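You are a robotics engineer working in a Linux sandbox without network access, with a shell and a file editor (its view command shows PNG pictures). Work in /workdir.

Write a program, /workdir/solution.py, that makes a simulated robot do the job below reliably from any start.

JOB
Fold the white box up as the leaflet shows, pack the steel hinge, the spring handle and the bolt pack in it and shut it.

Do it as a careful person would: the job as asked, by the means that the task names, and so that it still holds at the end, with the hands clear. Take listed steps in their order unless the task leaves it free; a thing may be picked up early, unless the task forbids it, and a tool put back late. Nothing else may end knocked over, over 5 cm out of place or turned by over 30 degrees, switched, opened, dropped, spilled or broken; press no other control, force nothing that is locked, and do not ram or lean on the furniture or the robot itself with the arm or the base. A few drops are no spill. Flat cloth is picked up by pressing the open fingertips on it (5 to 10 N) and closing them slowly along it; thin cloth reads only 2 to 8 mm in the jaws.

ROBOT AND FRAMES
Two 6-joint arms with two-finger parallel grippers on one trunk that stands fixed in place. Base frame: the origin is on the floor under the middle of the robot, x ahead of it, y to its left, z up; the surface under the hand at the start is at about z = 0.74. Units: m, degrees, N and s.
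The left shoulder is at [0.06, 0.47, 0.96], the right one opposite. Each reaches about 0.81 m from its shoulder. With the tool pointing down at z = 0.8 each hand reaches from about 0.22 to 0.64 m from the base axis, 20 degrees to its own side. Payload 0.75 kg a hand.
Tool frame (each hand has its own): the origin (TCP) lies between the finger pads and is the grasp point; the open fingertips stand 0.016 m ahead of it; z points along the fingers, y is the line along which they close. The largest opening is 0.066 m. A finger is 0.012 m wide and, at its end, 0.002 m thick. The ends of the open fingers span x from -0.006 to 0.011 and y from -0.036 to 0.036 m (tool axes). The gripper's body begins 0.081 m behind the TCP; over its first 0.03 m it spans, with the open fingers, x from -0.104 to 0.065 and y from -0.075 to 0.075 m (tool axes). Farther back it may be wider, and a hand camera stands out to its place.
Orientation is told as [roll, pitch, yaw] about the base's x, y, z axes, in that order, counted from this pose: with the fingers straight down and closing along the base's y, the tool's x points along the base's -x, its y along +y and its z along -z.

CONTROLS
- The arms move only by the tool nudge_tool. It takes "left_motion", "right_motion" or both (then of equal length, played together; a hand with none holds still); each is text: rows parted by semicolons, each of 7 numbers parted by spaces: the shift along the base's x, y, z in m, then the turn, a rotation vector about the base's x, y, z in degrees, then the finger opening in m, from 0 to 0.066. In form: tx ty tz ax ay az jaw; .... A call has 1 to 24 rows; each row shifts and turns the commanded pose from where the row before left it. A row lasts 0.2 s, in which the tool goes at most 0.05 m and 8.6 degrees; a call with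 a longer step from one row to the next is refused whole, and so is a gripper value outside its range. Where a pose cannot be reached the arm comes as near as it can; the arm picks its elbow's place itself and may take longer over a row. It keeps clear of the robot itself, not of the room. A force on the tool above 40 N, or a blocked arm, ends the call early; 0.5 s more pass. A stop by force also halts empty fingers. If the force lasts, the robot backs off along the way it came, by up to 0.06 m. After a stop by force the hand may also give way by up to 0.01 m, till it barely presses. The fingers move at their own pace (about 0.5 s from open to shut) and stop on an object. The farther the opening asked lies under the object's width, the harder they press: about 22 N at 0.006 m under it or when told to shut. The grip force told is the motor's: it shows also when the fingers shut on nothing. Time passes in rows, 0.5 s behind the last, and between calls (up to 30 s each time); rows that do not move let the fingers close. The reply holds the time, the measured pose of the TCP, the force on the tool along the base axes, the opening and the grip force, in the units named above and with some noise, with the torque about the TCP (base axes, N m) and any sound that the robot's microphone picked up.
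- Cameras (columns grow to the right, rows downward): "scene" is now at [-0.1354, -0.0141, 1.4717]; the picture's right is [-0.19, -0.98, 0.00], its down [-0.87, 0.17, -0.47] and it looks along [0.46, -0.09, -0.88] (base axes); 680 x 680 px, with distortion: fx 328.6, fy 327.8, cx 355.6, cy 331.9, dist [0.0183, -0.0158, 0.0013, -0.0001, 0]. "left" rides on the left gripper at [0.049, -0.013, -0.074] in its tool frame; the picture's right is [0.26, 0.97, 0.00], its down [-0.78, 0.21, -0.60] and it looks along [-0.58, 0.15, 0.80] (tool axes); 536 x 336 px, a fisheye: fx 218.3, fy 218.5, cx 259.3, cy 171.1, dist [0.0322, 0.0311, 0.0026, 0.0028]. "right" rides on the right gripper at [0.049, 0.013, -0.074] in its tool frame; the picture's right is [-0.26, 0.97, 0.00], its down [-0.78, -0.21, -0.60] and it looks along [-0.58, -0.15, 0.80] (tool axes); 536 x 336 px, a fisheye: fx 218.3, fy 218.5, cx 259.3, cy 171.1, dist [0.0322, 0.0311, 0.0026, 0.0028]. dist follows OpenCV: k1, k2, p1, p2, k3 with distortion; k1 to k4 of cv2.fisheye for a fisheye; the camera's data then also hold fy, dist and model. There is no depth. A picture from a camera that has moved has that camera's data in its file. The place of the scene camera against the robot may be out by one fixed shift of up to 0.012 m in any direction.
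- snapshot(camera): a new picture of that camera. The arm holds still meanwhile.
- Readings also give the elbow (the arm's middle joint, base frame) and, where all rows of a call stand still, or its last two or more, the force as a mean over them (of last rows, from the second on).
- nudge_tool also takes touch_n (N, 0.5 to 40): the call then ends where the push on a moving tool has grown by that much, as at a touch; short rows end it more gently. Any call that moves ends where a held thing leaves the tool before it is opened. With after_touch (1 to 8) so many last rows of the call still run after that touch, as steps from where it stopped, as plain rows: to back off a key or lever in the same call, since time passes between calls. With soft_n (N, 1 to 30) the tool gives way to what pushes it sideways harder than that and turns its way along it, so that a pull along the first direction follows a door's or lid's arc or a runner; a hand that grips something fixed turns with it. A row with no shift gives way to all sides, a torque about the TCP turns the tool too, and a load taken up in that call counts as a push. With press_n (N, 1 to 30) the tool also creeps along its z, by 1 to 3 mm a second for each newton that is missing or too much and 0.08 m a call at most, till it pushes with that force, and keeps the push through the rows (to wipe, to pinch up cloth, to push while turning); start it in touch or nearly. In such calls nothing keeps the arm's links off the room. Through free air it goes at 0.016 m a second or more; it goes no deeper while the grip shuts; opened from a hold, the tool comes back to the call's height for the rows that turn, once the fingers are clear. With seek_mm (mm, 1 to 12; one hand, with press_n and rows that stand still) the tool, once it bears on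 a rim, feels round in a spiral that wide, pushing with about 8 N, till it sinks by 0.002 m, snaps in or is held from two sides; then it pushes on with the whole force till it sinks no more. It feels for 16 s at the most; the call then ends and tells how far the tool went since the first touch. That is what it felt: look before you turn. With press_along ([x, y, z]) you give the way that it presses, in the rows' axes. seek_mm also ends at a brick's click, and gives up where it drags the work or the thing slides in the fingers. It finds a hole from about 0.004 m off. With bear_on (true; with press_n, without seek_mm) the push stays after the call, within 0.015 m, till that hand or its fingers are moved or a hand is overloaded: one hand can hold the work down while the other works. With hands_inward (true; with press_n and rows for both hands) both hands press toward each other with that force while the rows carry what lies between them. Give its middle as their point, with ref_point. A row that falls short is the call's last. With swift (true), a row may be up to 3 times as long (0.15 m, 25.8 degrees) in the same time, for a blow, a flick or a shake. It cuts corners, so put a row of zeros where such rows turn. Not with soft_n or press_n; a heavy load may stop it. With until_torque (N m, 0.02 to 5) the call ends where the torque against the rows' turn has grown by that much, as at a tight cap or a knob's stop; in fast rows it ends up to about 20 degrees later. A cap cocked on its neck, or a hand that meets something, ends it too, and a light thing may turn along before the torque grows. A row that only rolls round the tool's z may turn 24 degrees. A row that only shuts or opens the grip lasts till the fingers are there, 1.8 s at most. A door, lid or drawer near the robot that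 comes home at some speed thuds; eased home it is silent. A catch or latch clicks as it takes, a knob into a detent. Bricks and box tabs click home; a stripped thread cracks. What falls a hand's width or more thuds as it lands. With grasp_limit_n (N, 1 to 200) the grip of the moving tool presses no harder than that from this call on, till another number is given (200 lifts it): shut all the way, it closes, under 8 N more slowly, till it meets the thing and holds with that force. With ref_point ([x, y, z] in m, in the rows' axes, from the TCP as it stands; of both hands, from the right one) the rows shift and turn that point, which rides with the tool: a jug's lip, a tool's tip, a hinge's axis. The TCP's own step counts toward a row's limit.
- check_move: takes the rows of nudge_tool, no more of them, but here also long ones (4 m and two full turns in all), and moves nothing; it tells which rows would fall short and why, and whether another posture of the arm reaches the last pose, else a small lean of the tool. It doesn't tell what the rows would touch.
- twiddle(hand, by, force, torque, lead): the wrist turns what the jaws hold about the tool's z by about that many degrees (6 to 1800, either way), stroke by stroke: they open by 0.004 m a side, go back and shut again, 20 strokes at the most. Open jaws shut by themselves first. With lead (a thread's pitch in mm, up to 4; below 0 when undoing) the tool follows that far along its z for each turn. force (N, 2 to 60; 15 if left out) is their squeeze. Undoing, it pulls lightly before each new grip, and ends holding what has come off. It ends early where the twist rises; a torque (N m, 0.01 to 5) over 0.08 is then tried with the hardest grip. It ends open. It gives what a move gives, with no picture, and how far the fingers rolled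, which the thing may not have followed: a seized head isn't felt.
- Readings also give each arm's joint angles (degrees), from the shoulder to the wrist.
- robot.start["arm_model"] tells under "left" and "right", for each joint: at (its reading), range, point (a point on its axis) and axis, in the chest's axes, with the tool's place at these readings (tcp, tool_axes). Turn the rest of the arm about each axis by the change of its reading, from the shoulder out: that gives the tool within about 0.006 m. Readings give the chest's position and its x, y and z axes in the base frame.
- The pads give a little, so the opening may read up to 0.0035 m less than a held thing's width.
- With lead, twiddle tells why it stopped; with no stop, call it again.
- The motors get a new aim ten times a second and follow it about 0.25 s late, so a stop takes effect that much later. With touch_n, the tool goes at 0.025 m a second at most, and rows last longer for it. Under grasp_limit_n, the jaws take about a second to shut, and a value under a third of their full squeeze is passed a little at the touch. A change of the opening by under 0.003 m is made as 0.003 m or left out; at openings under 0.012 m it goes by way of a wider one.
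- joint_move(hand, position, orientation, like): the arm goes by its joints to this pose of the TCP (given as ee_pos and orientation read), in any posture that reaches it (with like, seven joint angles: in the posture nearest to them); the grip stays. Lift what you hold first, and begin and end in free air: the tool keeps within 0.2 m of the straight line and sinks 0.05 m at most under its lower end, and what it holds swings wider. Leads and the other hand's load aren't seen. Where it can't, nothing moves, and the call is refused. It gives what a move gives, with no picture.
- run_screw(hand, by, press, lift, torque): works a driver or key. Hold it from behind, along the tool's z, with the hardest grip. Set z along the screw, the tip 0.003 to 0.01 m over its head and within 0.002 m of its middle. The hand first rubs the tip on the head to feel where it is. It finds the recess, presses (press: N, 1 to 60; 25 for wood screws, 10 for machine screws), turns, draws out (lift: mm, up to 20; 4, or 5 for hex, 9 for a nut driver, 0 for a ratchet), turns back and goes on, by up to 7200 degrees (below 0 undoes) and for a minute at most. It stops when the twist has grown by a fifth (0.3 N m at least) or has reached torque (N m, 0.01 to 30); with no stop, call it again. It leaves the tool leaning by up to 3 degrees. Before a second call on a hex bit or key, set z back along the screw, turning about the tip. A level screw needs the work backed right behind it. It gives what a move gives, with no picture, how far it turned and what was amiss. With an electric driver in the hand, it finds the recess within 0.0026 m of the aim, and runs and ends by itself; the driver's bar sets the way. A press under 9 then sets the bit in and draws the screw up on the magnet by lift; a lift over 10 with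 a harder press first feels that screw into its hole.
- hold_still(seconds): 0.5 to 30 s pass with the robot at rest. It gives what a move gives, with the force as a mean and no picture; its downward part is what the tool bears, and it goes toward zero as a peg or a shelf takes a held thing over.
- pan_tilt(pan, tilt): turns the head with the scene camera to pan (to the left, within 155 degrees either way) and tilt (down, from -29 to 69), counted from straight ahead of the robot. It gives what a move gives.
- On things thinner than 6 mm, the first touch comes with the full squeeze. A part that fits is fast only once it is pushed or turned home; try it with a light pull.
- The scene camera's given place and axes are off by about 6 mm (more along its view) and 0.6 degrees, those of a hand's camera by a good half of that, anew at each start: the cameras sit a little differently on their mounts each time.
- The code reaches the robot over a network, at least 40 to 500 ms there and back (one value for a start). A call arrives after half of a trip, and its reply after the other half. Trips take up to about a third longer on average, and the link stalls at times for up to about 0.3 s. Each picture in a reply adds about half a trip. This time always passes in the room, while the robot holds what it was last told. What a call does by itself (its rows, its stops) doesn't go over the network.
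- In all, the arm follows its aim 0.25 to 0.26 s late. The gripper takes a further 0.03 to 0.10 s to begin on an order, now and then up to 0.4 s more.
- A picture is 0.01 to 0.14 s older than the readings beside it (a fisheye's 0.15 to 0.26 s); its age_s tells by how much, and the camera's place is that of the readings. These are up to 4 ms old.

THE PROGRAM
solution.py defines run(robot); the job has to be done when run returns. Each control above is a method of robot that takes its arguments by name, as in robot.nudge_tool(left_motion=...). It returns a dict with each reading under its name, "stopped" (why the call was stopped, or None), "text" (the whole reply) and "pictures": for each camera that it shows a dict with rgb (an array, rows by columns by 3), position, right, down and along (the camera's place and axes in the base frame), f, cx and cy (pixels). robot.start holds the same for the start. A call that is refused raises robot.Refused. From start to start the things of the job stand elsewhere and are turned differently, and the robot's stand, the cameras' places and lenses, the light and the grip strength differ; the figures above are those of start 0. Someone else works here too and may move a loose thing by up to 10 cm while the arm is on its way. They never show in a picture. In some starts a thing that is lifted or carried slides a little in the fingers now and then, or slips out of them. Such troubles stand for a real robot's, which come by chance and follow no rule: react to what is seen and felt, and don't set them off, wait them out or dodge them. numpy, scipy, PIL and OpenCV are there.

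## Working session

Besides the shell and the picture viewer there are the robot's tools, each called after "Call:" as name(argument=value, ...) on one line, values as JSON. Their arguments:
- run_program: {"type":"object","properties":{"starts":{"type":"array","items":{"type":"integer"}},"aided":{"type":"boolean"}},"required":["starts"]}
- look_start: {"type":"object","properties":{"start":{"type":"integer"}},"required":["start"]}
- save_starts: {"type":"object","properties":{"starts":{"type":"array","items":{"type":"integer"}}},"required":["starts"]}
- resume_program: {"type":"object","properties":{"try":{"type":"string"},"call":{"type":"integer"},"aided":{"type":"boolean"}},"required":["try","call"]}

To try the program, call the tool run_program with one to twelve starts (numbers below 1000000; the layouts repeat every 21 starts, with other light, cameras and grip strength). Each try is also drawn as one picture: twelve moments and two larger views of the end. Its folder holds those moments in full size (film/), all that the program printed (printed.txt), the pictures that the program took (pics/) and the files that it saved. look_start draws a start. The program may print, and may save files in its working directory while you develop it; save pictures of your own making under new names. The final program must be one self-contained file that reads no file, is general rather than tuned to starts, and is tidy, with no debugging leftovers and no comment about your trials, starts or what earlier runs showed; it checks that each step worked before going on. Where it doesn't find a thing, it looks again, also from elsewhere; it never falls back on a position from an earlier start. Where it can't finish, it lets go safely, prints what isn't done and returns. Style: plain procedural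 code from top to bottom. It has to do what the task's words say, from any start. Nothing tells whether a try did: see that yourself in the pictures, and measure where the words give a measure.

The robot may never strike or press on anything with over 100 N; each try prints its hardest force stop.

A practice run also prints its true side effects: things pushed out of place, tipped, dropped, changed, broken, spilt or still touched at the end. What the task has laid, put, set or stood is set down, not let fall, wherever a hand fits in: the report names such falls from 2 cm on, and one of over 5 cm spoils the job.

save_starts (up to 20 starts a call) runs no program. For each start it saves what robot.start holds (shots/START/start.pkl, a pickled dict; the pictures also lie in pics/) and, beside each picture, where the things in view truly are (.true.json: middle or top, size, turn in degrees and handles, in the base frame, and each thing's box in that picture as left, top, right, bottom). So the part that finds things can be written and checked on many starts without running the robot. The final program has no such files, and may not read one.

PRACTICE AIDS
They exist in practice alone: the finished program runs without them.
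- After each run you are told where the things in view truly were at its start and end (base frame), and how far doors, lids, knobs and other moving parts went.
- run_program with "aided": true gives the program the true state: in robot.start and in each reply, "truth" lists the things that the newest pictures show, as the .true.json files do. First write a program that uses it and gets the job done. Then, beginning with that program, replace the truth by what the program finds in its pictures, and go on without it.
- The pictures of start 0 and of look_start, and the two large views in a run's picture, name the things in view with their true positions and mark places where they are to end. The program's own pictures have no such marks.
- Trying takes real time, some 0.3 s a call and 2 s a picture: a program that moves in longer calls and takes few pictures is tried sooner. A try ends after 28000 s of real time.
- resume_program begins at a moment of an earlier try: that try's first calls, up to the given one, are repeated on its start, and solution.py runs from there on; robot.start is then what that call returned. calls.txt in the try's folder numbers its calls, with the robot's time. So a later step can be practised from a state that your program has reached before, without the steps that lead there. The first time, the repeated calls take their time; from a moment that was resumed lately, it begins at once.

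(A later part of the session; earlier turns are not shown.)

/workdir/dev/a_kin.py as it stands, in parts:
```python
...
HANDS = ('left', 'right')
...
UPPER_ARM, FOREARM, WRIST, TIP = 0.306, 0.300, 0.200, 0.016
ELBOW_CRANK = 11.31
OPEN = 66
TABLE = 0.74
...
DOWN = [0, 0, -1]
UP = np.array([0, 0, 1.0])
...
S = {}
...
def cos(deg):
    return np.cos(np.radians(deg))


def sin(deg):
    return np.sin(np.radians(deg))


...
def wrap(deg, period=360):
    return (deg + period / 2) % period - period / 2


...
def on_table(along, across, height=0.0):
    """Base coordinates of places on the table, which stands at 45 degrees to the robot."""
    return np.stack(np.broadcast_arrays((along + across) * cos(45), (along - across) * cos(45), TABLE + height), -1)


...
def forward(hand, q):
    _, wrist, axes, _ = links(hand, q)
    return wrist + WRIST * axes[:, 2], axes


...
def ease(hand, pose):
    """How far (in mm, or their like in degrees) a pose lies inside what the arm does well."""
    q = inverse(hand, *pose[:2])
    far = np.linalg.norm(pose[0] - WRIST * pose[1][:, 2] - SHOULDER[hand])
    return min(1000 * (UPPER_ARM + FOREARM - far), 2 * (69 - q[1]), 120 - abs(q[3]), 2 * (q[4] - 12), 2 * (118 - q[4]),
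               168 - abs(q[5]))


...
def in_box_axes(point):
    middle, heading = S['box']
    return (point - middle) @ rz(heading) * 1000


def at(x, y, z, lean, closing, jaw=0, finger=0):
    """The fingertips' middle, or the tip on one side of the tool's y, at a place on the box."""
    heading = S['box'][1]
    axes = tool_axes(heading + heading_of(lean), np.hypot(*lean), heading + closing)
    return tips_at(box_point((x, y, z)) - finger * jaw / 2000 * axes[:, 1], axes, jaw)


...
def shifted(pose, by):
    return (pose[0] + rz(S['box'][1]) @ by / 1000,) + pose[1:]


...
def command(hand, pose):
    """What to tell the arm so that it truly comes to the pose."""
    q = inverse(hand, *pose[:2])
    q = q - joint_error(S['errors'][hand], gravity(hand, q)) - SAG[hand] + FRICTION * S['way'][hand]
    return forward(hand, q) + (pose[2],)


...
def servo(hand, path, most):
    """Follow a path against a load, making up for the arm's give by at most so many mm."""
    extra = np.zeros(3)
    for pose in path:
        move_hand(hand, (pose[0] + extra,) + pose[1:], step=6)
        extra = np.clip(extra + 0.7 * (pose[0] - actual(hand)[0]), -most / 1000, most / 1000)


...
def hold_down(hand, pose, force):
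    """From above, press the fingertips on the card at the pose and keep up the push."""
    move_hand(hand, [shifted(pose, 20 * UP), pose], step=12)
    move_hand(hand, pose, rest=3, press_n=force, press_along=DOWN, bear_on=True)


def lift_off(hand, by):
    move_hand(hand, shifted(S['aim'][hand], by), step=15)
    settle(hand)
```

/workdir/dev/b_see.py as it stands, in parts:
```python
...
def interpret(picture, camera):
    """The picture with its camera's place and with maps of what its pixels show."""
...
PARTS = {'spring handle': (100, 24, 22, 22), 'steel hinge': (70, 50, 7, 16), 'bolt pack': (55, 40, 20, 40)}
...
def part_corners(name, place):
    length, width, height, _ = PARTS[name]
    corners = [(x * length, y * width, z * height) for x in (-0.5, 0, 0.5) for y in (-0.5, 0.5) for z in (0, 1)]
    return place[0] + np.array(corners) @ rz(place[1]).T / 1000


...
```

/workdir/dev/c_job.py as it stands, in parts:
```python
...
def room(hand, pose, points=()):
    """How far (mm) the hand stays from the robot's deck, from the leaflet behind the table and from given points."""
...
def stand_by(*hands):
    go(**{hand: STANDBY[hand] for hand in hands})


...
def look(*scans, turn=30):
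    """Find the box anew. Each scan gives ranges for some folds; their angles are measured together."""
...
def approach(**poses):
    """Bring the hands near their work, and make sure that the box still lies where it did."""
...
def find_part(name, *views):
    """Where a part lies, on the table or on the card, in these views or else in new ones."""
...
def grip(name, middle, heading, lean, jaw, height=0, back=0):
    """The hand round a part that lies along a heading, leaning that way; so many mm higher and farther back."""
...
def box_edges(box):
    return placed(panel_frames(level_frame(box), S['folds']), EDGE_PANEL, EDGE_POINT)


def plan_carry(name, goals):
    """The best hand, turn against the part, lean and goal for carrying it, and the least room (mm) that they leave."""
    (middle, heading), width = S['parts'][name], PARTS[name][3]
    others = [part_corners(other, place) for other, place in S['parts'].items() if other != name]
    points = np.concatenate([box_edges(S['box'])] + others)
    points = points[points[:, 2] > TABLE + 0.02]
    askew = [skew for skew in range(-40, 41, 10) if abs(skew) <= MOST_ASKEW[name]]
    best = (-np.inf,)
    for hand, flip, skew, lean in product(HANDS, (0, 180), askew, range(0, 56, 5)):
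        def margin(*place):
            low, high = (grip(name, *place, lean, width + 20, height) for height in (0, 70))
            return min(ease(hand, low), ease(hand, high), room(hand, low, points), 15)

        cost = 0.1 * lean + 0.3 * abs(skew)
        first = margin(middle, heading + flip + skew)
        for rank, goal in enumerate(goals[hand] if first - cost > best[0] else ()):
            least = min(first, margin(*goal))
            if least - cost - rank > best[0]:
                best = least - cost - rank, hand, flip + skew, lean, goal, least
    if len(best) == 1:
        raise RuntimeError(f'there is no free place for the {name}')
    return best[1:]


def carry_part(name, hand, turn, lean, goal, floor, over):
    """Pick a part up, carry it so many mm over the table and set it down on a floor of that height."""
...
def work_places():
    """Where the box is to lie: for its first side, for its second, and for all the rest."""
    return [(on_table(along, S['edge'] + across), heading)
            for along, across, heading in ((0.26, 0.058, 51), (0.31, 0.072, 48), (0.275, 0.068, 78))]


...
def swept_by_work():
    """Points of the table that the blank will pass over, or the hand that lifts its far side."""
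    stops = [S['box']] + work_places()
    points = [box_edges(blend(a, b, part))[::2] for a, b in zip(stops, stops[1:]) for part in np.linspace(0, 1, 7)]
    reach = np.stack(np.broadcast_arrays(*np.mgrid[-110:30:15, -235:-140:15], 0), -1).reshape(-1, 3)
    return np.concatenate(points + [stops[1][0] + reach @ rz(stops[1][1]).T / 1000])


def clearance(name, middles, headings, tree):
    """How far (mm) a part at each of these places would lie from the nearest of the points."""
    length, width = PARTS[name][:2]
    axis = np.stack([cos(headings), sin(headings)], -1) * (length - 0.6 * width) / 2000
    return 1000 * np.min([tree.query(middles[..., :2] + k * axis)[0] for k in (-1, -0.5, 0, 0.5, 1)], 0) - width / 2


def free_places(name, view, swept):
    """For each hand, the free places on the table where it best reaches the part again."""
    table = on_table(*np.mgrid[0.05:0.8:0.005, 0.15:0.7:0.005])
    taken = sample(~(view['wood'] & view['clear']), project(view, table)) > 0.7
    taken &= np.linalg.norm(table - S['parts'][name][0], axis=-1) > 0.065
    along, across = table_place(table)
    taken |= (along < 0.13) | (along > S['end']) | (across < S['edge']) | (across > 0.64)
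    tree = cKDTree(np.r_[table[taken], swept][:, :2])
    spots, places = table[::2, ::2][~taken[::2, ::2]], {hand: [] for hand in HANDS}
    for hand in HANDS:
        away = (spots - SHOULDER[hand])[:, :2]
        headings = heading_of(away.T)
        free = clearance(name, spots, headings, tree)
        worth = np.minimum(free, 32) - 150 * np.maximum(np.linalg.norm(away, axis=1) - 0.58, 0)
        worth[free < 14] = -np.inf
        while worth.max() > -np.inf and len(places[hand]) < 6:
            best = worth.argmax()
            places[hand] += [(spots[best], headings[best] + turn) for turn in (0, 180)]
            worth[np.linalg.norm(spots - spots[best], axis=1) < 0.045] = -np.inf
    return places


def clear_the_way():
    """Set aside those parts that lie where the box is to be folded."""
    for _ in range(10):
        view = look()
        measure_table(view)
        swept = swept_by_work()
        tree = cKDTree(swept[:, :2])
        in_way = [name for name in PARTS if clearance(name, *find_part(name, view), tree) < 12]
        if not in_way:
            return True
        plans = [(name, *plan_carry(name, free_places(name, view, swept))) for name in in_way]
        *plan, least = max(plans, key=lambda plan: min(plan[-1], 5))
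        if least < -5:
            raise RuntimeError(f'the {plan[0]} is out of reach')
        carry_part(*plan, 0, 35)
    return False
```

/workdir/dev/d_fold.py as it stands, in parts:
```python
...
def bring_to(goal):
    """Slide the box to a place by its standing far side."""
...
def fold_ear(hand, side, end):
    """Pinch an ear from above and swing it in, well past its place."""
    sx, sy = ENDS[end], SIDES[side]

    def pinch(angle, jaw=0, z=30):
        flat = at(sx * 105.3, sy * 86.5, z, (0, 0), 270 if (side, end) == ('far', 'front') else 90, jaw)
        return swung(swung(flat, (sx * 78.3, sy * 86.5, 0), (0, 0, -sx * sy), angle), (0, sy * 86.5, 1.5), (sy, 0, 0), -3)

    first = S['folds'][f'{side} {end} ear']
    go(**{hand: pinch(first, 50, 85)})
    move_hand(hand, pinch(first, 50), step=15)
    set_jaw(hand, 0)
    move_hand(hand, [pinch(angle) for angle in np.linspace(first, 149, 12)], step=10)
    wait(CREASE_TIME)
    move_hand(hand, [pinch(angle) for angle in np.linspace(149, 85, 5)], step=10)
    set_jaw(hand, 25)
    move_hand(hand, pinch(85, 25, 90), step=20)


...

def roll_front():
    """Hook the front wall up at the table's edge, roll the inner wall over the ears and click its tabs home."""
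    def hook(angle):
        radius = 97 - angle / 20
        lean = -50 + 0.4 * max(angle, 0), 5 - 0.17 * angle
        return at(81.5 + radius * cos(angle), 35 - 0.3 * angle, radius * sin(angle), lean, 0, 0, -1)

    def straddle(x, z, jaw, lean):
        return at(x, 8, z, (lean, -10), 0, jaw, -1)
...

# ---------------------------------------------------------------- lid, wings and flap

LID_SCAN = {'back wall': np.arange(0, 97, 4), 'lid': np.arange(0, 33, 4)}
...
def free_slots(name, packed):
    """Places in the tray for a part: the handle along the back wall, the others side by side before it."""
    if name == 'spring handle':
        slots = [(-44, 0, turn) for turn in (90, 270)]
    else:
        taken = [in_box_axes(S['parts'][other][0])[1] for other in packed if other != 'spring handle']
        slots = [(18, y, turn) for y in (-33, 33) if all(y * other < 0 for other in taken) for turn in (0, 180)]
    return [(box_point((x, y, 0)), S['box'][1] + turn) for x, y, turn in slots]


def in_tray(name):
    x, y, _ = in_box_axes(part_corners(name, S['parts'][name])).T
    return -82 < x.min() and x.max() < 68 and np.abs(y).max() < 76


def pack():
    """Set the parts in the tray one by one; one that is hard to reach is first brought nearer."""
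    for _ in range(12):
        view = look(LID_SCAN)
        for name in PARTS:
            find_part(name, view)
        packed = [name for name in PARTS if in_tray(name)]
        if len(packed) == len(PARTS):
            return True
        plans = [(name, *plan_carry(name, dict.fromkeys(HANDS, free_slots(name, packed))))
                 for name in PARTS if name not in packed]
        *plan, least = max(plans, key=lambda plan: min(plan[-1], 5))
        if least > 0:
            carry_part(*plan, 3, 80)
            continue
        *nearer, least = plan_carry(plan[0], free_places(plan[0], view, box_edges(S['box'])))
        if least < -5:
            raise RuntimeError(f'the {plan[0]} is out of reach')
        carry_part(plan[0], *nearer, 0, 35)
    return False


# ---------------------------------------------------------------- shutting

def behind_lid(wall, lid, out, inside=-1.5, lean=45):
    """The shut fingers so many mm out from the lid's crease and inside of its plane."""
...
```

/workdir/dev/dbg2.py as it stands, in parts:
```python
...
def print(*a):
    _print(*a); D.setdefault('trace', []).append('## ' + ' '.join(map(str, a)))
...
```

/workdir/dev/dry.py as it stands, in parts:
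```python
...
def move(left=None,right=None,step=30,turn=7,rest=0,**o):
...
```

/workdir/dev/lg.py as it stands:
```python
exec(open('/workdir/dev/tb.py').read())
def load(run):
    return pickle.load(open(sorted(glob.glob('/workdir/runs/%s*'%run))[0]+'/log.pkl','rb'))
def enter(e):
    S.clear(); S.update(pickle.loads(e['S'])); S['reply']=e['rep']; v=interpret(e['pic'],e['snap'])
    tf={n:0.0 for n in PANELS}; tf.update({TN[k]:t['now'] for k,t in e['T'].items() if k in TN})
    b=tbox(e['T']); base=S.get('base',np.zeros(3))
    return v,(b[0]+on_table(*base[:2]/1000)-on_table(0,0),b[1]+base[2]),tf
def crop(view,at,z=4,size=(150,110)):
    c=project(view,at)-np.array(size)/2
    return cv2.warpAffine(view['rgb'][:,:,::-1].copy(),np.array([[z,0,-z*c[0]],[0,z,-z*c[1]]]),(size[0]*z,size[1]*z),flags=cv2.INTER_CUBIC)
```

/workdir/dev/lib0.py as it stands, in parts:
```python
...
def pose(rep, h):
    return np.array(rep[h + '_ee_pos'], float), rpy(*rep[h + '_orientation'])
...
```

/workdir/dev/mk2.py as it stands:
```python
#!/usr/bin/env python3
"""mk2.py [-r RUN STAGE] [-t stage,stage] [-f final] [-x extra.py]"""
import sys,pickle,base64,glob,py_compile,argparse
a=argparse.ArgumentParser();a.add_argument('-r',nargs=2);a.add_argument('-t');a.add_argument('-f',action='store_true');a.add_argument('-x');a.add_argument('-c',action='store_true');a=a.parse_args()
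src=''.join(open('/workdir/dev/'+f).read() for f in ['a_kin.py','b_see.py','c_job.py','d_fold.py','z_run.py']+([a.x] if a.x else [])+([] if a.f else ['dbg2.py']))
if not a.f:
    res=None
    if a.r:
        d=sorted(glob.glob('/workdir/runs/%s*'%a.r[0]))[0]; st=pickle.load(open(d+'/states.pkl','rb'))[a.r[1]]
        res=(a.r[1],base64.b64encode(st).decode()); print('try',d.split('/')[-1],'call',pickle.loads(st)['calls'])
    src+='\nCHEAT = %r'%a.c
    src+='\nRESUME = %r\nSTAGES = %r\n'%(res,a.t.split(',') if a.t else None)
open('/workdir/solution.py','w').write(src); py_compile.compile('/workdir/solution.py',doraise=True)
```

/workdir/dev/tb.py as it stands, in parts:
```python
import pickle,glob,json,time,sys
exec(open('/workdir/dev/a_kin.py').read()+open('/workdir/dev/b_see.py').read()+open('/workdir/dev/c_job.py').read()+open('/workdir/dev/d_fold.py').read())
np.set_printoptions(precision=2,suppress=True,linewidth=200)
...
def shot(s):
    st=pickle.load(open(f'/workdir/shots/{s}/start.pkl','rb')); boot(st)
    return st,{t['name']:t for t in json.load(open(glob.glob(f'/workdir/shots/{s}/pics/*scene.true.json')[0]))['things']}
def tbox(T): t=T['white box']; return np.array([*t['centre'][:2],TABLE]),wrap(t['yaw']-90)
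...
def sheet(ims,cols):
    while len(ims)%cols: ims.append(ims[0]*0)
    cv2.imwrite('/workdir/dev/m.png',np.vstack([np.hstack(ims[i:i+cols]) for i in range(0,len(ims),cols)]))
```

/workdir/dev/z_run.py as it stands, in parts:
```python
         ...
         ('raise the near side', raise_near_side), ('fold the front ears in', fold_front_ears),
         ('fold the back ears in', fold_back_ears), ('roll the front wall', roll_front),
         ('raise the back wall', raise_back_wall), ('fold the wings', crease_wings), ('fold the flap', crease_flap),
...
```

```bash
cd /workdir/runs/054_start5; sed -n '/== roll_front/,/== raise_back_wall/p' trace.txt | sed 's/RS8. LS8. //; s/RB85 LB84 //' | cut -c1-150
```

```text
## == roll_front 219
## 220 look s -0,-1,0  | s278 n255 a76 RF83 LF86 RB85 LB84
221   s278 n255 a76 RF83 LF86 | l 226,31,62 e 1,-4,2 F -1,4,2 j0 | r -18,-14,87 e -1,1,-4 F -6,3,-1 j0
223   s278 n255 a76 RF83 LF86 | l 226,28,-27 e 1,-7,1 F 0,4,4 j0
224   s279 n255 a76 RF83 LF86 | r -21,-12,2 e -3,3,-4 F -6,4,6 j0
225   s280 n255 a76 RF83 LF86 | r -19,-12,2 e -2,3,-4 F -7,3,11 j0
226   s281 n255 a76 RF83 LF86 FW13 WT8 IW7 | l 182,27,17 e 6,-5,0 F 3,-5,-6 j0
227   s284 n255 a75 RF87 LF87 FW77 WT7 IW7 | l 101,6,96 e 3,-5,4 F 4,5,2 j0
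228   s284 n255 a75 RF88 LF88 FW83 WT5 IW4 | l 123,4,87 e -0,-3,4 F -2,-5,-2 j60
229   s284 n255 a75 RF90 LF90 FW90 WT5 IW4 | l 111,3,84 e 3,-6,4 F 3,3,3 j60
230   s284 n255 a75 RF104 LF104 FW92 WT13 IW10 | l 100,3,81 e 7,-9,4 F 6,4,4 j60
231   s284 n255 a75 RF109 LF109 FW93 WT30 IW13 | l 88,3,74 e 11,-11,4 F 7,3,3 j60
232   s284 n255 a75 RF108 LF109 FW93 WT47 IW12 | l 77,5,68 e 9,-12,6 F 6,3,4 j60
233   s284 n255 a75 RF104 LF103 FW92 WT56 IW12 | l 75,8,61 e 2,-10,8 F 0,-4,7 j60
234   s284 n255 a75 RF104 LF104 FW92 WT57 IW19 | l 75,9,56 e -5,-8,11 F -3,-4,9 j61
235   s284 n255 a75 RF104 LF104 FW91 WT61 IW20 | l 77,7,55 e -10,-0,9 F 1,7,6 j60
236   s284 n255 a75 RF101 LF102 FW90 WT70 IW29 | l 78,6,47 e -13,-1,13 F -2,4,10 j58
237   s284 n255 a75 RS90 LS90 RF89 LF89 FW87 WT88 IW39 | l 81,5,33 e -7,-3,7 F 2,4,6 j53
238   s284 n255 a75 RS90 LS90 RF90 LF90 FW88 WT92 IW44 | l 75,7,27 e -7,-3,6 F 0,4,3 j42
239   s284 n255 a75 RS90 LS90 RF90 LF90 FW88 WT96 IW50 | l 74,7,23 e -7,-3,7 F 2,4,4 j30
240   s285 n255 a75 RS90 LS90 RF90 LF90 FW89 WT96 IW47 | l 70,6,12 e -7,-2,4 F 0,3,3 j40
241   s285 n255 a75 RS90 LS90 RF90 LF90 FW89 WT97 IW59 | l 75,5,12 e -2,-3,2 F -6,-7,-4 j28
242   s285 n255 a75 RF90 LF90 FW89 WT74 IW97 | l 81,4,13 e 4,-4,1 F 0,-4,0 j15
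243   s285 n255 a75 RF90 LF90 FW89 WT73 IW99 | l 81,4,13 e 4,-4,1 F -1,-3,0 j14
244   s286 n256 a75 RF90 LF90 FW90 WT72 IW108 | l 84,3,12 e 7,-5,2 F 9,8,7 j8
245   s286 n256 a74 RF90 LF90 FW90 WT75 IW105 | l 84,3,12 e 7,-5,5 F 11,10,10 j9
246   s286 n260 a74 RF90 LF90 FW90 WT78 IW102 | l 84,-1,11 e 7,-9,7 F 13,11,12 j11
247   s286 n260 a74 RF90 LF90 FW90 WT78 IW101 | l 76,5,9 e -1,-3,1 F -3,-5,-3 j30
248   s286 n260 a74 RF90 LF90 FW90 WT78 IW101 | l 76,6,82 e -1,-2,2 F -5,-5,-3 j30
249   s285 n260 a74 RF90 LF90 FW90 WT78 IW101 | r -19,-14,72 e -2,1,-14 F 2,-1,-4 j0
251   s285 n260 a74 RF90 LF90 FW90 WT78 IW101 | l 269,136,226 e 1,-1,6 F -2,-5,0 j66 | r -413,-28,243 e -1,0,3 F 2,-3,1 j66
## 252 look s -0,-0,0 FW~88 | s285 n260 a74 RF90 LF90 FW90 WT78 IW101
## It did not yet work to roll_front.
254   s285 n260 a74 RF90 LF90 FW90 WT78 IW101 | l 259,152,224 e -1,-2,4 F -0,-0,1 j66
256   s285 n260 a74 RF90 LF90 FW90 WT78 IW101 | r -416,-35,238 e -1,0,-2 F -0,0,3 j66
## 257 look s -1,-0,0  | s285 n260 a74 RF90 LF90 FW90 WT78 IW101
258   s285 n260 a74 RF90 LF90 FW90 WT78 IW101 | l 226,32,62 e 1,-3,2 F -0,5,3 j0 | r -18,-15,88 e -1,0,-3 F -7,4,0 j0
260   s285 n260 a74 RF90 LF90 FW90 WT78 IW101 | l 226,31,-28 e 1,-4,-0 F 0,5,3 j0
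261   s285 n260 a74 RF90 LF90 FW90 WT78 IW101 | r -20,-14,2 e -3,1,-4 F -7,3,5 j0
262   s288 n258 a74 RF90 LF90 FW90 WT78 IW101 | r -17,-14,2 e -0,1,-4 F -9,3,13 j0
263   s289 n258 a74 RF90 LF90 FW90 WT78 IW101 | l 178,29,18 e 1,-3,2 F 1,-5,-5 j0
264   s289 n258 a74 RF90 LF90 FW90 WT78 IW101 | l 96,9,94 e -1,-2,2 F 3,5,0 j0
265   s289 n258 a74 RF90 LF90 FW90 WT78 IW101 | l 122,6,87 e -2,-1,4 F -2,-6,-3 j60
266   s289 n258 a74 RF90 LF90 FW90 WT78 IW101 | l 110,5,82 e 0,-3,2 F 2,4,1 j60
267   s289 n258 a74 RF90 LF90 FW90 WT78 IW101 | l 94,6,81 e -1,-3,3 F 3,5,2 j60
268   s289 n258 a74 RF90 LF90 FW90 WT78 IW101 | l 83,7,74 e -0,-3,3 F 3,4,2 j60
269   s289 n258 a74 RF90 LF90 FW90 WT78 IW101 | l 76,7,67 e -1,-3,5 F 2,4,2 j60
270   s289 n258 a74 RF90 LF90 FW90 WT78 IW101 | l 81,9,58 e -2,-1,4 F -0,-1,3 j60
271   s289 n258 a74 RF90 LF90 FW90 WT78 IW101 | l 84,9,51 e -2,0,3 F 0,-1,3 j60
272   s289 n258 a74 RF90 LF90 FW90 WT78 IW101 | l 86,5,49 e -1,-2,3 F 3,5,0 j60
273   s290 n259 a74 RF90 LF90 FW90 WT78 IW101 | l 83,7,41 e -2,-2,3 F 3,5,1 j57
274   s291 n258 a74 RF90 LF90 FW90 WT78 IW101 | l 80,7,35 e -1,-2,4 F 3,5,1 j52
275   s291 n258 a74 RF90 LF90 FW90 WT78 IW101 | l 75,7,28 e -1,-3,3 F 3,5,2 j42
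276   s291 n258 a74 RF90 LF90 FW90 WT78 IW101 | l 74,7,22 e -1,-3,3 F 4,5,2 j30
277   s291 n258 a74 RF90 LF90 FW90 WT78 IW101 | l 74,4,12 e -3,-3,4 F 2,2,2 j40
278   s291 n258 a74 RF90 LF90 FW90 WT78 IW101 | l 75,7,12 e -2,-1,2 F -4,-6,-4 j30
279   s291 n260 a74 RF90 LF90 FW90 WT79 IW101 | l 83,5,11 e 5,-3,-1 F -2,-6,-0 j9
280   s291 n260 a74 RF90 LF90 FW90 WT79 IW101 | l 83,5,11 e 6,-3,-1 F -1,-5,-1 j9
##    !! 281 ['heard: click, click']
281   s291 n259 a74 RF90 LF90 FW90 WT81 IW100 | l 84,6,11 e 6,-2,1 F 9,9,4 j8
282   s291 n260 a74 RF90 LF90 FW90 WT81 IW100 | l 84,4,11 e 7,-4,4 F 10,11,7 j9
283   s292 n262 a73 RF90 LF90 FW90 WT81 IW99 | l 84,1,10 e 7,-7,6 F 12,11,9 j11
284   s292 n262 a73 RF90 LF90 FW90 WT81 IW98 | l 76,6,9 e -1,-1,1 F -4,-5,-3 j30
285   s292 n262 a73 RF90 LF90 FW90 WT81 IW98 | l 76,7,83 e -1,-1,2 F -3,-5,-3 j30
286   s291 n262 a73 RF90 LF90 FW90 WT81 IW98 | r -19,-15,72 e -1,-0,-14 F -0,-1,-4 j0
288   s291 n262 a73 RF90 LF90 FW90 WT81 IW98 | l 262,155,227 e 2,1,7 F -1,-5,-0 j66 | r -415,-34,243 e -1,1,3 F 3,-2,0 j66
## 289 look s -1,-0,0 FW~88 | s291 n262 a73 RF90 LF90 FW90 WT81 IW98
## == raise_back_wall 289
```

```bash
cd /workdir/dev; cat > t10.py <<'E'
exec(open('lg.py').read())
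L=load('054'); ims=[]
for e in L:
    if e['n'] in (338,350,374):
        v,b,tf=enter(e); S['box']=b; S['folds']=tf
        for n in PARTS:
            p=find_part(n,v); t=e['T'][n]; print(e['n'],n,np.round(in_box_axes(p[0])),round(wrap(p[1]-b[1],180)),'err',np.round(1000*(p[0]-t['centre']))[:2],round(wrap(p[1]-t['yaw'],180)),in_tray(n))
        packed=[n for n in PARTS if in_tray(n)]
        for n in PARTS:
            if n not in packed: r=plan_carry(n,dict.fromkeys(HANDS,free_slots(n,packed))); print(n,r[:3],np.round(in_box_axes(r[3][0])),r[3][1]-b[1],r[4])
        ims.append(crop(v,b[0]+[0.1,-0.04,0.03],3,(200,140)))
    if e['n'] in range(339,349): v,b,tf=enter(e); ims.append(cv2.resize(v['rgb'][:,:,::-1],(600,420)))
sheet(ims,2)
E
python3 t10.py
```

```text
338 spring handle [ -12. -280.    0.] -40 err [-5.  0.] -2 False
338 steel hinge [ 248. -135.    0.] 77 err [-8. -3.] -2 False
338 bolt pack [-117. -280.    0.] -2 err [-4.  0.] 3 False
spring handle ('right', 0, 40) [-44.   0.   0.] 270.0 -7.04094004350187
steel hinge ('left', 180, 0) [ 18. -33.   0.] 0.0 8.74173038946546
bolt pack ('right', 0, 20) [ 18. -33.   0.] 0.0 -3.035924258614866
350 spring handle [ -11. -280.    0.] -38 err [-5.  1.] 0 False
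350 steel hinge [ 18. -33.   0.] 2 err [-3.  2.] 2 True
350 bolt pack [-117. -280.    0.] -2 err [-4.  0.] 3 False
spring handle ('right', 0, 40) [-44.   0.   0.] 270.0 -7.04094004350187
bolt pack ('right', 0, 20) [18. 33.  0.] 0.0 -3.0359242586148785
374 spring handle [ -11. -280.    0.] -40 err [-5.  1.] -2 False
374 steel hinge [ 18. -33.   0.] 2 err [-3.  2.] 2 True
374 bolt pack [-170. -267.    0.] -50 err [-5.  1.] -1 False
spring handle ('right', 0, 40) [-44.   0.   0.] 270.0 -7.04094004350187
bolt pack ('right', 0, 0) [18. 33.  0.] 0.0 -2.389474869289792
```

View /workdir/dev/m.png

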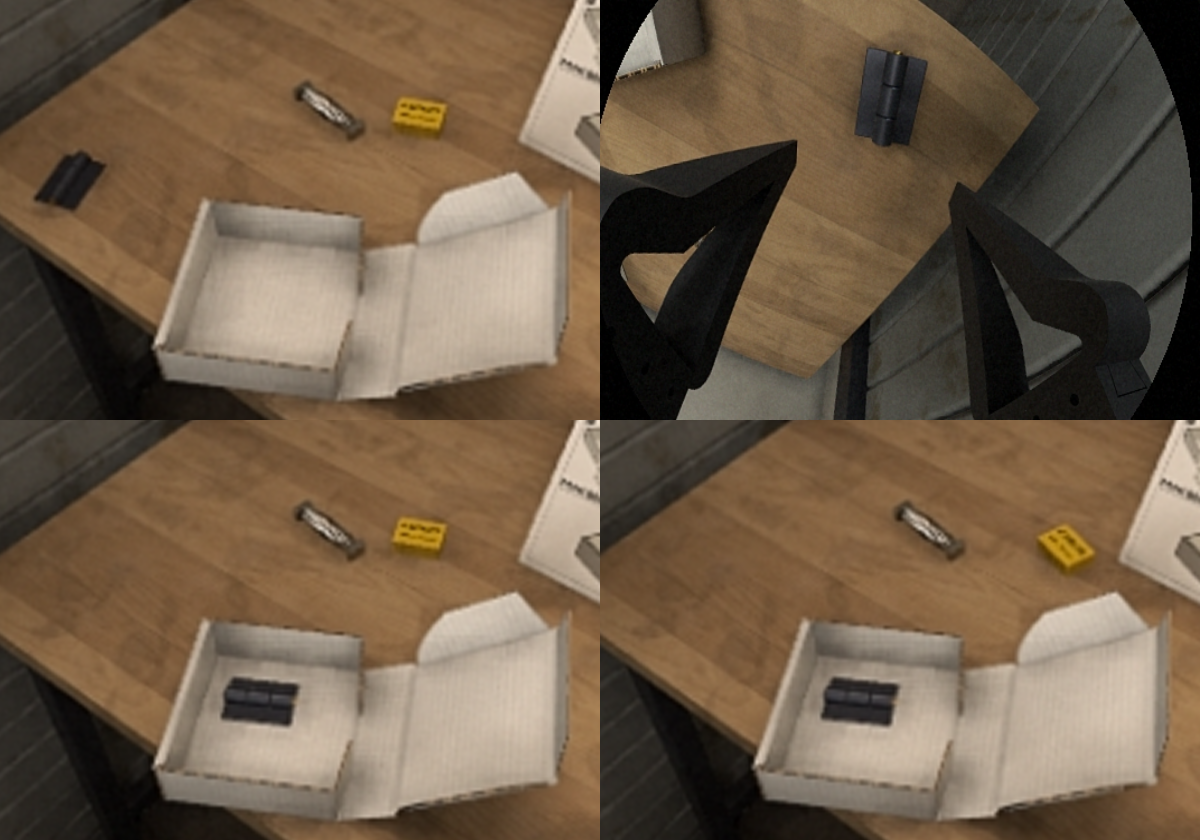

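```bash
cd /workdir/dev; python3 - <<'E'
s=open('d_fold.py').read()
s=s.replace("slots = [(-44, 0, turn) for turn in (90, 270)]","slots = [(-34, y, turn) for y in (0, -12, 12) for turn in (90, 270)]")
s=s.replace("slots = [(18, y, turn) for y in (-33, 33) if all(y * other < 0 for other in taken) for turn in (0, 180)]",
"""aside = 35 if name == 'steel hinge' else 27
        slots = [(21, y, turn) for y in (-aside, aside) if all(y * other < 0 for other in taken) for turn in (0, 180)]""")
a=s.index("def pack():"); b=s.index("# ---------------------------------------------------------------- shutting")
s=s[:a]+'''def pack():
    """Set the parts in the tray one by one; one that is hard to reach is first brought nearer."""
    brought = []
    for _ in range(9):
        view = look(LID_SCAN)
        for name in PARTS:
            find_part(name, view)
        packed = [name for name in PARTS if in_tray(name)]
        if len(packed) == len(PARTS):
            return True
        plans = [(name, *plan_carry(name, dict.fromkeys(HANDS, free_slots(name, packed))))
                 for name in PARTS if name not in packed]
        name, *plan, least = max(plans, key=lambda plan: min(plan[-1], 1))
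        if least > (-8 if name in brought else 0):
            carry_part(name, *plan, 3, 80)
            continue
        *plan, least = plan_carry(name, free_places(name, view, box_edges(S['box'])))
        if least < -5 or brought.count(name) > 1:
            raise RuntimeError(f'the {name} is out of reach')
        carry_part(name, *plan, 0, 35)
        brought.append(name)
    return False


'''+s[b:]
a=s.index("def roll_front():"); b=s.index("# ---------------------------------------------------------------- lid, wings")
s=s[:a]+'''def on_floor():
    return at(-17, -15, 6, (20, 12), -10)


def astride_front(z, lean, jaw):
    return at(77, 8, z, (lean, -10), 0, jaw)


def front_is_rolled():
    look({'front wall': np.arange(0, 91, 10), 'wall top': np.arange(0, 91, 28), 'inner wall': np.arange(0, 100, 24)})
    return S['folds']['front wall'] >= 80 and S['folds']['wall top'] + S['folds']['inner wall'] > 150


def roll_front():
    """Hook the front wall up at the table's edge and roll the inner wall over the ears."""
    def hook(angle):
        radius = 97 - angle / 20
        lean = -50 + 0.4 * max(angle, 0), 5 - 0.17 * angle
        return at(81.5 + radius * cos(angle), 35 - 0.3 * angle, radius * sin(angle), lean, 0)

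    def inner_finger(x, z, jaw, lean):
        return at(x, 8, z, (lean, -10), 0, jaw, -1)

    if front_is_rolled():
        return True
    bring_to(work_places()[2])
    outside = at(225, 35, -28, (-50, 5), 0)
    approach(left=shifted(outside, 88 * UP), right=shifted(on_floor(), 85 * UP))
    move(left=outside, step=20)
    hold_down('right', on_floor(), 10)
    move(left=[hook(angle) for angle in (-17, -10, 0, 10)], step=8)
    move(left=[hook(angle) for angle in range(20, 81, 10)], step=10)
    over = (95, 92), (80, 92), (66, 89), (54, 83), (48, 75), (54, 68), (56, 61)
    servo('left', [inner_finger(x, z, 60, -18) for x, z in over], 14)
    down = (58, 54, 60, -15), (56, 46, 58, -12), (54, 38, 52, -9), (54, 30, 42, -6), (59, 23, 30, -4)
    servo('left', [inner_finger(*place) for place in down], 8)
    move(left=[astride_front(14, 0, 40), astride_front(8, 0, 40)], step=5, rest=1)
    squeeze_front()
    lift_off('right', 80 * UP)
    stand_by(*HANDS)
    S['folds'].update({'near side': 89, 'far side': 89, 'near front ear': 90, 'far front ear': 90})
    return front_is_rolled()


def squeeze_front():
    """Squeeze both front walls together at their foot, and roll the hand so that it draws the inner one down."""
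    for place in (10, -3, 30), (12, -6, 0), (12, -6, 0), (10, 0, 0), (7, 6, 0), (4, 10, 0), (8, 0, 30):
        move(left=astride_front(*place), step=5, rest=2)
    move(left=astride_front(80, -10, 30), step=15)


def click_tabs():
    """Press on the wall's top and squeeze it again until both tabs have been heard to click home."""
    def clicked():
        return ' '.join(S['heard']).count('click') >= 2

    S['folds'].update({'front wall': 90, 'wall top': 82, 'inner wall': 98})
    if not clicked():
        look()
        approach(left=astride_front(80, -10, 0))
        for y in (-40, 40):
            top = at(75, y, 57, (0, -12), -90)
            move(left=shifted(top, 20 * UP))
            move(left=top, step=8)
            move(left=top, rest=8, press_n=12, press_along=DOWN)
            lift_off('left', 25 * UP)
    if not clicked():
        move(left=[astride_front(80, -10, 40), astride_front(10, 0, 40)], step=15)
        squeeze_front()
    stand_by('left')
    return clicked()


'''+s[b:]
s=s.replace("    first = S['folds'][f'{side} {end} ear']\n","    first = S['folds'][f'{side} {end} ear']\n")
open('d_fold.py','w').write(s)
s=open('c_job.py').read()
s=s.replace("""        def margin(*place):
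            low, high = (grip(name, *place, lean, width + 20, height) for height in (0, 70))""","""        def margin(jaw, *place):
            low, high = (grip(name, *place, lean, jaw, height) for height in (0, 80))""")
s=s.replace("first = margin(middle, heading + flip + skew)","first = margin(width + 24, middle, heading + flip + skew)").replace("least = min(first, margin(*goal))","least = min(first, margin(width + 6, *goal))")
open('c_job.py','w').write(s)
s=open('z_run.py').read()
s=s.replace("('roll the front wall', roll_front),","('roll the front wall', roll_front), ('click its tabs home', click_tabs),")
open('z_run.py','w').write(s)
E
cat > t12.py <<'E'
exec(open('tb.py').read())
for s in range(20):
    st,T=shot(s); S['box']=tbox(T); S['end']=0.65
    for n in PARTS: S['parts'][n]=(np.array([*T[n]['centre'][:2],TABLE]),T[n]['yaw'])
    o='%2d '%s; sw=swept_by_work(); tree=cKDTree(sw[:,:2]); t=time.time()
    v=interpret(st['pictures']['scene'],'scene'); v['clear']|=True; v['wood']|=True
    def fp(n,sw): return free_places(n,v,np.concatenate([sw]+[part_corners(k,p) for k,p in S['parts'].items() if k!=n]))
    for it in range(4):
        way=[n for n in PARTS if clearance(n,*S['parts'][n],tree)<12]
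        if not way: break
        n,h,tu,le,g,least=max([(n,*plan_carry(n,fp(n,sw))) for n in way],key=lambda p:min(p[-1],5)); S['parts'][n]=g
    S['box']=(on_table(0.285,0.262),74); S['folds'].update({'near side':89,'far side':89,'near front ear':90,'far front ear':90,'near back ear':85,'far back ear':85,'front wall':90,'wall top':82,'inner wall':98,'back wall':23,'lid':10,'near wing':60,'far wing':60,'flap':54})
    brought=[]
    for it in range(9):
        packed=[n for n in PARTS if in_tray(n)]
        if len(packed)==3: break
        plans=[(n,*plan_carry(n,dict.fromkeys(HANDS,free_slots(n,packed)))) for n in PARTS if n not in packed]
        n,h,tu,le,g,least=max(plans,key=lambda p:min(p[-1],1)); k=''
        if least<=(-8 if n in brought else 0):
            k='NEAR(%.0f)'%least; h,tu,le,g,least=plan_carry(n,fp(n,box_edges(S['box']))); brought.append(n)
        S['parts'][n]=g; x,y,_=in_box_axes(g[0]); o+=' | %s%s %s %d,%d (%.0f,%.0f) m%.0f'%(k,n.split()[1][:3],h[0],tu,le,x,y,least)
    print(o,'t%.1f'%(time.time()-t))
E
python3 t12.py
```

```text
 0  | han r 0,25 (-34,-12) m11 | hin r 0,15 (21,-35) m13 | pac r 180,35 (21,27) m4 t1.6
 1  | han r 0,20 (-34,-12) m11 | hin l 0,5 (21,-35) m14 | pac r 170,45 (21,27) m2 t1.8
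 2  | han r 0,15 (-34,-0) m15 | hin l 0,5 (21,-35) m14 | pac r 0,5 (21,27) m9 t2.2
 3  | han r 0,10 (-34,-0) m15 | hin l 0,5 (21,-35) m14 | pac r 180,35 (21,27) m4 t1.5
 4  | han l 0,10 (-34,-0) m15 | pac r 0,10 (21,-27) m9 | NEAR(-1)hin l 0,35 (193,-116) m-5 | hin l 0,0 (21,35) m13 t2.4
 5  | hin l 0,5 (21,-35) m14 | pac r 180,25 (21,27) m8 | NEAR(-1)han r 0,30 (-196,-198) m-22 | han r 0,0 (-34,-0) m15 t2.3
 6  | han l 0,10 (-34,-0) m15 | pac r 180,10 (21,-27) m9 | NEAR(-1)hin l 0,35 (193,-116) m-5 | hin l 0,0 (21,35) m13 t2.2
 7  | han r 0,45 (-34,-12) m3 | hin r 0,15 (21,-35) m13 | pac r 180,30 (21,27) m8 t1.8
 8  | han r 0,20 (-34,-12) m15 | hin l 0,5 (21,-35) m14 | pac r 170,30 (21,27) m8 t1.5
 9  | han r 0,45 (-34,-12) m3 | hin r 0,15 (21,-35) m13 | pac r 180,10 (21,27) m9 t1.6
10  | han r 0,5 (-34,-0) m15 | hin l 0,5 (21,-35) m14 | pac r 180,30 (21,27) m8 t1.4
11  | han r 0,45 (-34,-12) m3 | hin l 0,5 (21,-35) m14 | pac r 170,45 (21,27) m2 t1.6
12  | han r 0,45 (-34,-12) m3 | hin r 0,15 (21,-35) m13 | pac r 0,5 (21,27) m6 t2.1
13  | han r 0,0 (-34,-0) m15 | hin l 0,5 (21,-35) m14 | pac r 180,5 (21,27) m9 t1.6
14  | han r 0,45 (-34,-12) m3 | hin l 0,5 (21,-35) m14 | pac r 180,10 (21,27) m9 t1.5
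15  | han r 0,45 (-34,-12) m3 | hin l 0,5 (21,-35) m14 | pac r 180,20 (21,27) m9 t1.6
16  | han l 0,45 (-34,-12) m3 | hin l 0,5 (21,-35) m14 | pac r 180,10 (21,27) m9 t1.6
17  | han r 0,30 (-34,-12) m4 | hin l 0,5 (21,-35) m14 | pac r 0,35 (21,27) m4 t2.0
18  | han l 0,10 (-34,-0) m15 | pac r 180,35 (21,-27) m7 | NEAR(-1)hin l 0,35 (193,-116) m-5 | hin l 0,0 (21,35) m13 t2.0
19  | han r 0,45 (-34,-12) m3 | hin l 0,5 (21,-35) m14 | pac r 0,45 (21,27) m2 t1.9
```

```bash
cd /workdir/dev; python3 - <<'E'
s=open('c_job.py').read()
s=s.replace("return min(ease(hand, low), ease(hand, high), room(hand, low, points), 15)","return min(ease(hand, low), ease(hand, high), room(hand, low, points) + 4, 15)")
s=s.replace('''def free_places(name, view, swept):
    """For each hand, the free places on the table where it best reaches the part again."""''','''def free_places(name, view, swept, enough):
    """For each hand, the free places on the table where it best reaches the part again; enough mm of room will do."""''')
s=s.replace("worth = np.minimum(free, 32)","worth = np.minimum(free, enough)").replace("free_places(name, view, swept))) for name in in_way","free_places(name, view, swept, 32))) for name in in_way")
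open('c_job.py','w').write(s)
s=open('d_fold.py').read()
s=s.replace("free_places(name, view, box_edges(S['box']))","free_places(name, view, box_edges(S['box']), 70)")
open('d_fold.py','w').write(s)
s=open('t12.py').read()
s=s.replace("def fp(n,sw):","def fp(n,sw,e=32):").replace("if k!=n]))","if k!=n]),e)").replace("fp(n,box_edges(S['box']))","fp(n,box_edges(S['box']),70)").replace("else 0):","else float(sys.argv[1])):")
open('t12.py','w').write(s)
E
python3 t12.py 0 | grep -E "NEAR|m[0-3] " ; python3 t12.py 8 | grep NEAR | head -8; ./mk2.py -c -r 054 pack
```

```text
 4  | han l 0,10 (-34,-0) m15 | hin l 0,40 (21,-35) m3 | pac r 0,10 (21,27) m13 t2.1
 5  | hin l 0,10 (21,-35) m15 | pac r 180,30 (21,27) m12 | NEAR(-1)han r 0,40 (-57,-195) m-9 | han r 0,15 (-34,-0) m15 t2.4
 6  | han l 0,10 (-34,-0) m15 | hin l 0,40 (21,-35) m3 | pac r 180,15 (21,27) m13 t1.8
11  | han r 0,45 (-34,-12) m7 | hin l 0,10 (21,-35) m15 | pac r 170,45 (21,27) m3 t1.6
18  | han l 0,10 (-34,-0) m15 | hin l 0,40 (21,-35) m3 | pac r 180,35 (21,27) m8 t1.8
19  | han r 0,45 (-34,-12) m7 | hin l 0,10 (21,-35) m15 | pac r 0,45 (21,27) m2 t2.2
 0  | han r 0,25 (-34,-12) m11 | hin r 0,15 (21,-35) m15 | NEAR(8)pac r 180,30 (-178,-208) m2 | pac r 0,10 (21,27) m13 t2.0
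 1  | han r 0,20 (-34,-0) m11 | hin l 0,10 (21,-35) m15 | NEAR(7)pac r 160,35 (-74,-185) m5 | pac r 0,10 (21,27) m13 t2.0
 3  | han r 0,10 (-34,-0) m15 | hin l 0,10 (21,-35) m15 | NEAR(6)pac r 180,35 (-74,-185) m5 | pac r 0,10 (21,27) m13 t1.8
 4  | han l 0,10 (-34,-0) m15 | NEAR(3)hin l 0,40 (132,-185) m4 | hin l 0,25 (21,35) m13 | pac r 0,15 (21,-27) m13 t3.0
 5  | hin l 0,10 (21,-35) m15 | pac r 180,30 (21,27) m12 | NEAR(-1)han r 0,40 (-57,-195) m-9 | han r 0,15 (-34,-0) m15 t2.3
 6  | han l 0,10 (-34,-0) m15 | NEAR(3)hin l 0,40 (132,-185) m4 | hin l 0,25 (21,35) m13 | pac r 180,15 (21,-27) m13 t2.4
 7  | NEAR(4)han r 0,30 (-141,-182) m-2 | han r 0,0 (-34,-0) m15 | hin r 0,15 (21,-35) m15 | NEAR(8)pac r 180,30 (-120,-206) m8 | pac r 0,10 (21,27) m13 t2.9
 9  | NEAR(5)han r 0,40 (24,-194) m13 | han r 0,35 (-34,-12) m4 | hin r 0,15 (21,-35) m15 | pac r 180,10 (21,27) m13 t2.7
try 054_start5 call 337
```

```bash
cd /workdir/dev; python3 - <<'E'
s=open('a_kin.py').read()
s=s.replace("""    return forward(hand, q) + (pose[2],)
""","""    q[1] = min(q[1], SHOULDER_END)
    return forward(hand, q) + (pose[2],)
""").replace("ELBOW_CRANK = 11.31","ELBOW_CRANK, SHOULDER_END = 11.31, 69.7").replace("2 * (69 - q[1])","2 * (SHOULDER_END - 0.7 - q[1])")
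open('a_kin.py','w').write(s)
s=open('d_fold.py').read()
s=s.replace("for y in (0, -12, 12) for turn","for y in (0, -10, -19, 15) for turn").replace("if least > (-8 if name in brought else 0):","if least > (-8 if name in brought else -2):")
open('d_fold.py','w').write(s)
s=open('c_job.py').read()
s=s.replace("range(0, 56, 5)","range(0, 53, 4)")
open('c_job.py','w').write(s)
E
python3 t12.py -2 | grep -E "NEAR|m[0-3] |m-" ; ./mk2.py -c -r 054 pack
```

```text
 4  | han l 0,8 (-34,-0) m15 | hin l 0,40 (21,-35) m3 | pac r 0,12 (21,27) m13 t2.4
 5  | han r 0,48 (-34,-10) m1 | hin l 0,8 (21,-35) m15 | pac r 180,28 (21,27) m12 t1.8
 6  | han l 0,8 (-34,-0) m15 | hin l 0,40 (21,-35) m3 | pac r 180,12 (21,27) m13 t2.1
18  | han l 0,8 (-34,-0) m15 | hin l 0,40 (21,-35) m3 | pac r 180,36 (21,27) m7 t1.9
19  | hin l 0,8 (21,-35) m15 | pac r 0,36 (21,27) m7 | han r 0,52 (-34,-0) m-2 t3.1
try 054_start5 call 337
```

Call:
resume_program(try="054_start5", call=337, aided=true)

```text
start 5: the program ran to its end; ended at 826 s after 113 calls; force stops 1, the hardest at 40 N; side effects: none; picture: runs/055_start5/film.png
truly, at the start (base frame, m): white box middle [0.398, -0.147, 0.742], turned 136.0 degrees; steel hinge middle [0.549, 0.127, 0.749], turned -122.0 degrees; white box inside top [0.397, -0.148, 0.743], turned 136.0 degrees; spring handle middle [0.584, 0.012, 0.752], turned -151.0 degrees; bolt pack middle [0.63, -0.174, 0.75], turned -111.0 degrees; white box left back ear middle [0.404, -0.303, 0.741], turned to 0.0 degrees (shut 90.0, open 0.0); white box left side middle [0.479, -0.226, 0.742], turned to 0.0 degrees (shut 90.0, open 0.0); white box back wall middle [0.322, -0.225, 0.741], turned to 0.0 degrees (shut 90.0, open 0.0);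 white box left lid wing middle [0.322, -0.372, 0.741], turned to 0.0 degrees (shut 90.0, open 0.0); leaflet middle [0.504, -0.495, 0.873], turned -136.0 degrees; white box lid middle [0.251, -0.298, 0.741], turned to 0.0 degrees (shut 90.0, open 0.0); white box right front ear middle [0.392, 0.009, 0.742], turned to -0.0 degrees (shut 90.0, open 0.0); white box right side middle [0.317, -0.068, 0.742], turned to -0.0 degrees (shut 90.0, open 0.0); white box left front ear middle [0.554, -0.149, 0.742], turned to -0.0 degrees (shut 90.0, open 0.0); white box right back ear middle [0.242, -0.145, 0.741], turned to 0.0 degrees (shut 90.0, open 0.0); white box front wall middle [0.474, -0.07, 0.742], turned to -0.0 degrees (shut 90.0, open 0.0)
truly, at the end (base frame, m): white box middle [0.394, 0.018, 0.741], turned 167.0 degrees; steel hinge middle [0.432, 0.028, 0.752], turned 77.0 degrees; white box inside top [0.394, 0.017, 0.743], turned 167.0 degrees; spring handle middle [0.394, -0.016, 0.755], turned 168.0 degrees; bolt pack middle [0.63, -0.174, 0.75], turned -111.0 degrees; white box lid flap middle [0.333, -0.237, 0.864], turned to 54.1 degrees (shut 90.0, open 0.0); leaflet middle [0.504, -0.495, 0.873], turned -136.0 degrees; white box lid middle [0.349, -0.172, 0.802], turned to 9.7 degrees (shut 90.0, open 0.0); white box right front ear middle [0.356, 0.108, 0.769], turned to 89.6 degrees (shut 90.0, open 0.0); white box wall top middle [0.412, 0.095, 0.795], turned to 81.9 degrees (shut 90.0, open 0.0); white box left lid wing middle [0.44, -0.187, 0.819], turned to 61.3 degrees (shut 90.0, open 0.0); white box right lid wing middle [0.26, -0.144, 0.819], turned to 58.8 degrees (shut 90.0, open 0.0); white box front wall middle [0.413, 0.098, 0.768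], turned to 89.5 degrees (shut 90.0, open 0.0); white box inner wall middle [0.411, 0.091, 0.769], turned to 97.2 degrees (shut 90.0, open 0.0); white box right side middle [0.309, 0.038, 0.768], turned to 88.9 degrees (shut 90.0, open 0.0); white box back wall middle [0.369, -0.085, 0.752], turned to 22.3 degrees (shut 90.0, open 0.0)
truly, parts that move: white box left back ear turns from 90 (shut) to 0 (open) degrees: 0 at the start, -7.3 to 141.8 on the way, 83.9 at the end; white box left side turns from 90 (shut) to 0 (open) degrees: 0 at the start, 0 to 138.2 on the way, 88.8 at the end; white box back wall turns from 90 (shut) to 0 (open) degrees: 0 at the start, -1.7 to 42.7 on the way, 22.3 at the end; white box left lid wing turns from 90 (shut) to 0 (open) degrees: 0 at the start, 0 to 112.3 on the way, 61.3 at the end; white box lid turns from 90 (shut) to 0 (open) degrees: 0 at the start, -0.6 to 27.1 on the way, 9.7 at the end; white box right front ear turns from 90 (shut) to 0 (open) degrees: -0 at the start, -11.9 to 140.6 on the way, 89.6 at the end; white box right side turns from 90 (shut) to 0 (open) degrees: -0 at the start, -0.9 to 140.4 on the way, 88.9 at the end; white box left front ear turns from 90 (shut) to 0 (open) degrees: -0 at the start, -7.4 to 147.8 on the way, 89.6 at the end
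== pack 337
338 look s 0,-0,0 BW~28 LID~0 | s288 n269 a74 RS89 RF90 LF90 FW90 WT82 IW97 LID10 LW61 RW59 FL54
   !! 342 ['stopped in row 9 (right hand): the force on the tool passed its limit at 40 N (the readings are from after the stop); the commanded pose is now the measured one']
Trouble while trying to pack: stopped in row 9 (right hand): the force on the tool passed its limit at 40 N (the readings are from after the stop); the commanded pose is now the measured one
350 look s 0,-0,0 BW~28 LID~0 | s288 n269 a74 RS89 LS89 RF90 LF90 RB85 LB84 FW90 WT82 IW97 BW23 LID10 LW61 RW59 FL54
361 carry spring handle right (0, 44) to 260,289 was off 6,5
362 look s 0,-0,-0 BW~28 LID~0 | s291 n266 a77 RS89 LS89 RF90 LF90 RB85 LB84 FW90 WT82 IW97 BW22 LID10 LW61 RW59 FL54
390 carry spring handle right (220, 0) to 259,279 was off 14,-2
412 carry steel hinge left (180, 4) to 324,279 was off 6,-4
413 look s -0,-0,-1 BW~28 LID~0 | s291 n266 a77 RS89 LS89 RF90 LF90 RB85 LB84 FW90 WT82 IW97 BW22 LID10 LW61 RW59 FL54
Trouble while trying to pack: the spring handle was not found
432 look s 0,-0,-1 BW~28 LID~0 | s291 n266 a77 RS89 LS89 RF90 LF90 RB85 LB84 FW90 WT82 IW97 BW22 LID10 LW61 RW59 FL54
Trouble while trying to pack: the spring handle was not found
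FAILED pack
end 450 s291 n266 a77 RS89 LS89 RF90 LF90 RB85 LB84 FW90 WT82 IW97 BW22 LID10 LW61 RW59 FL54
```

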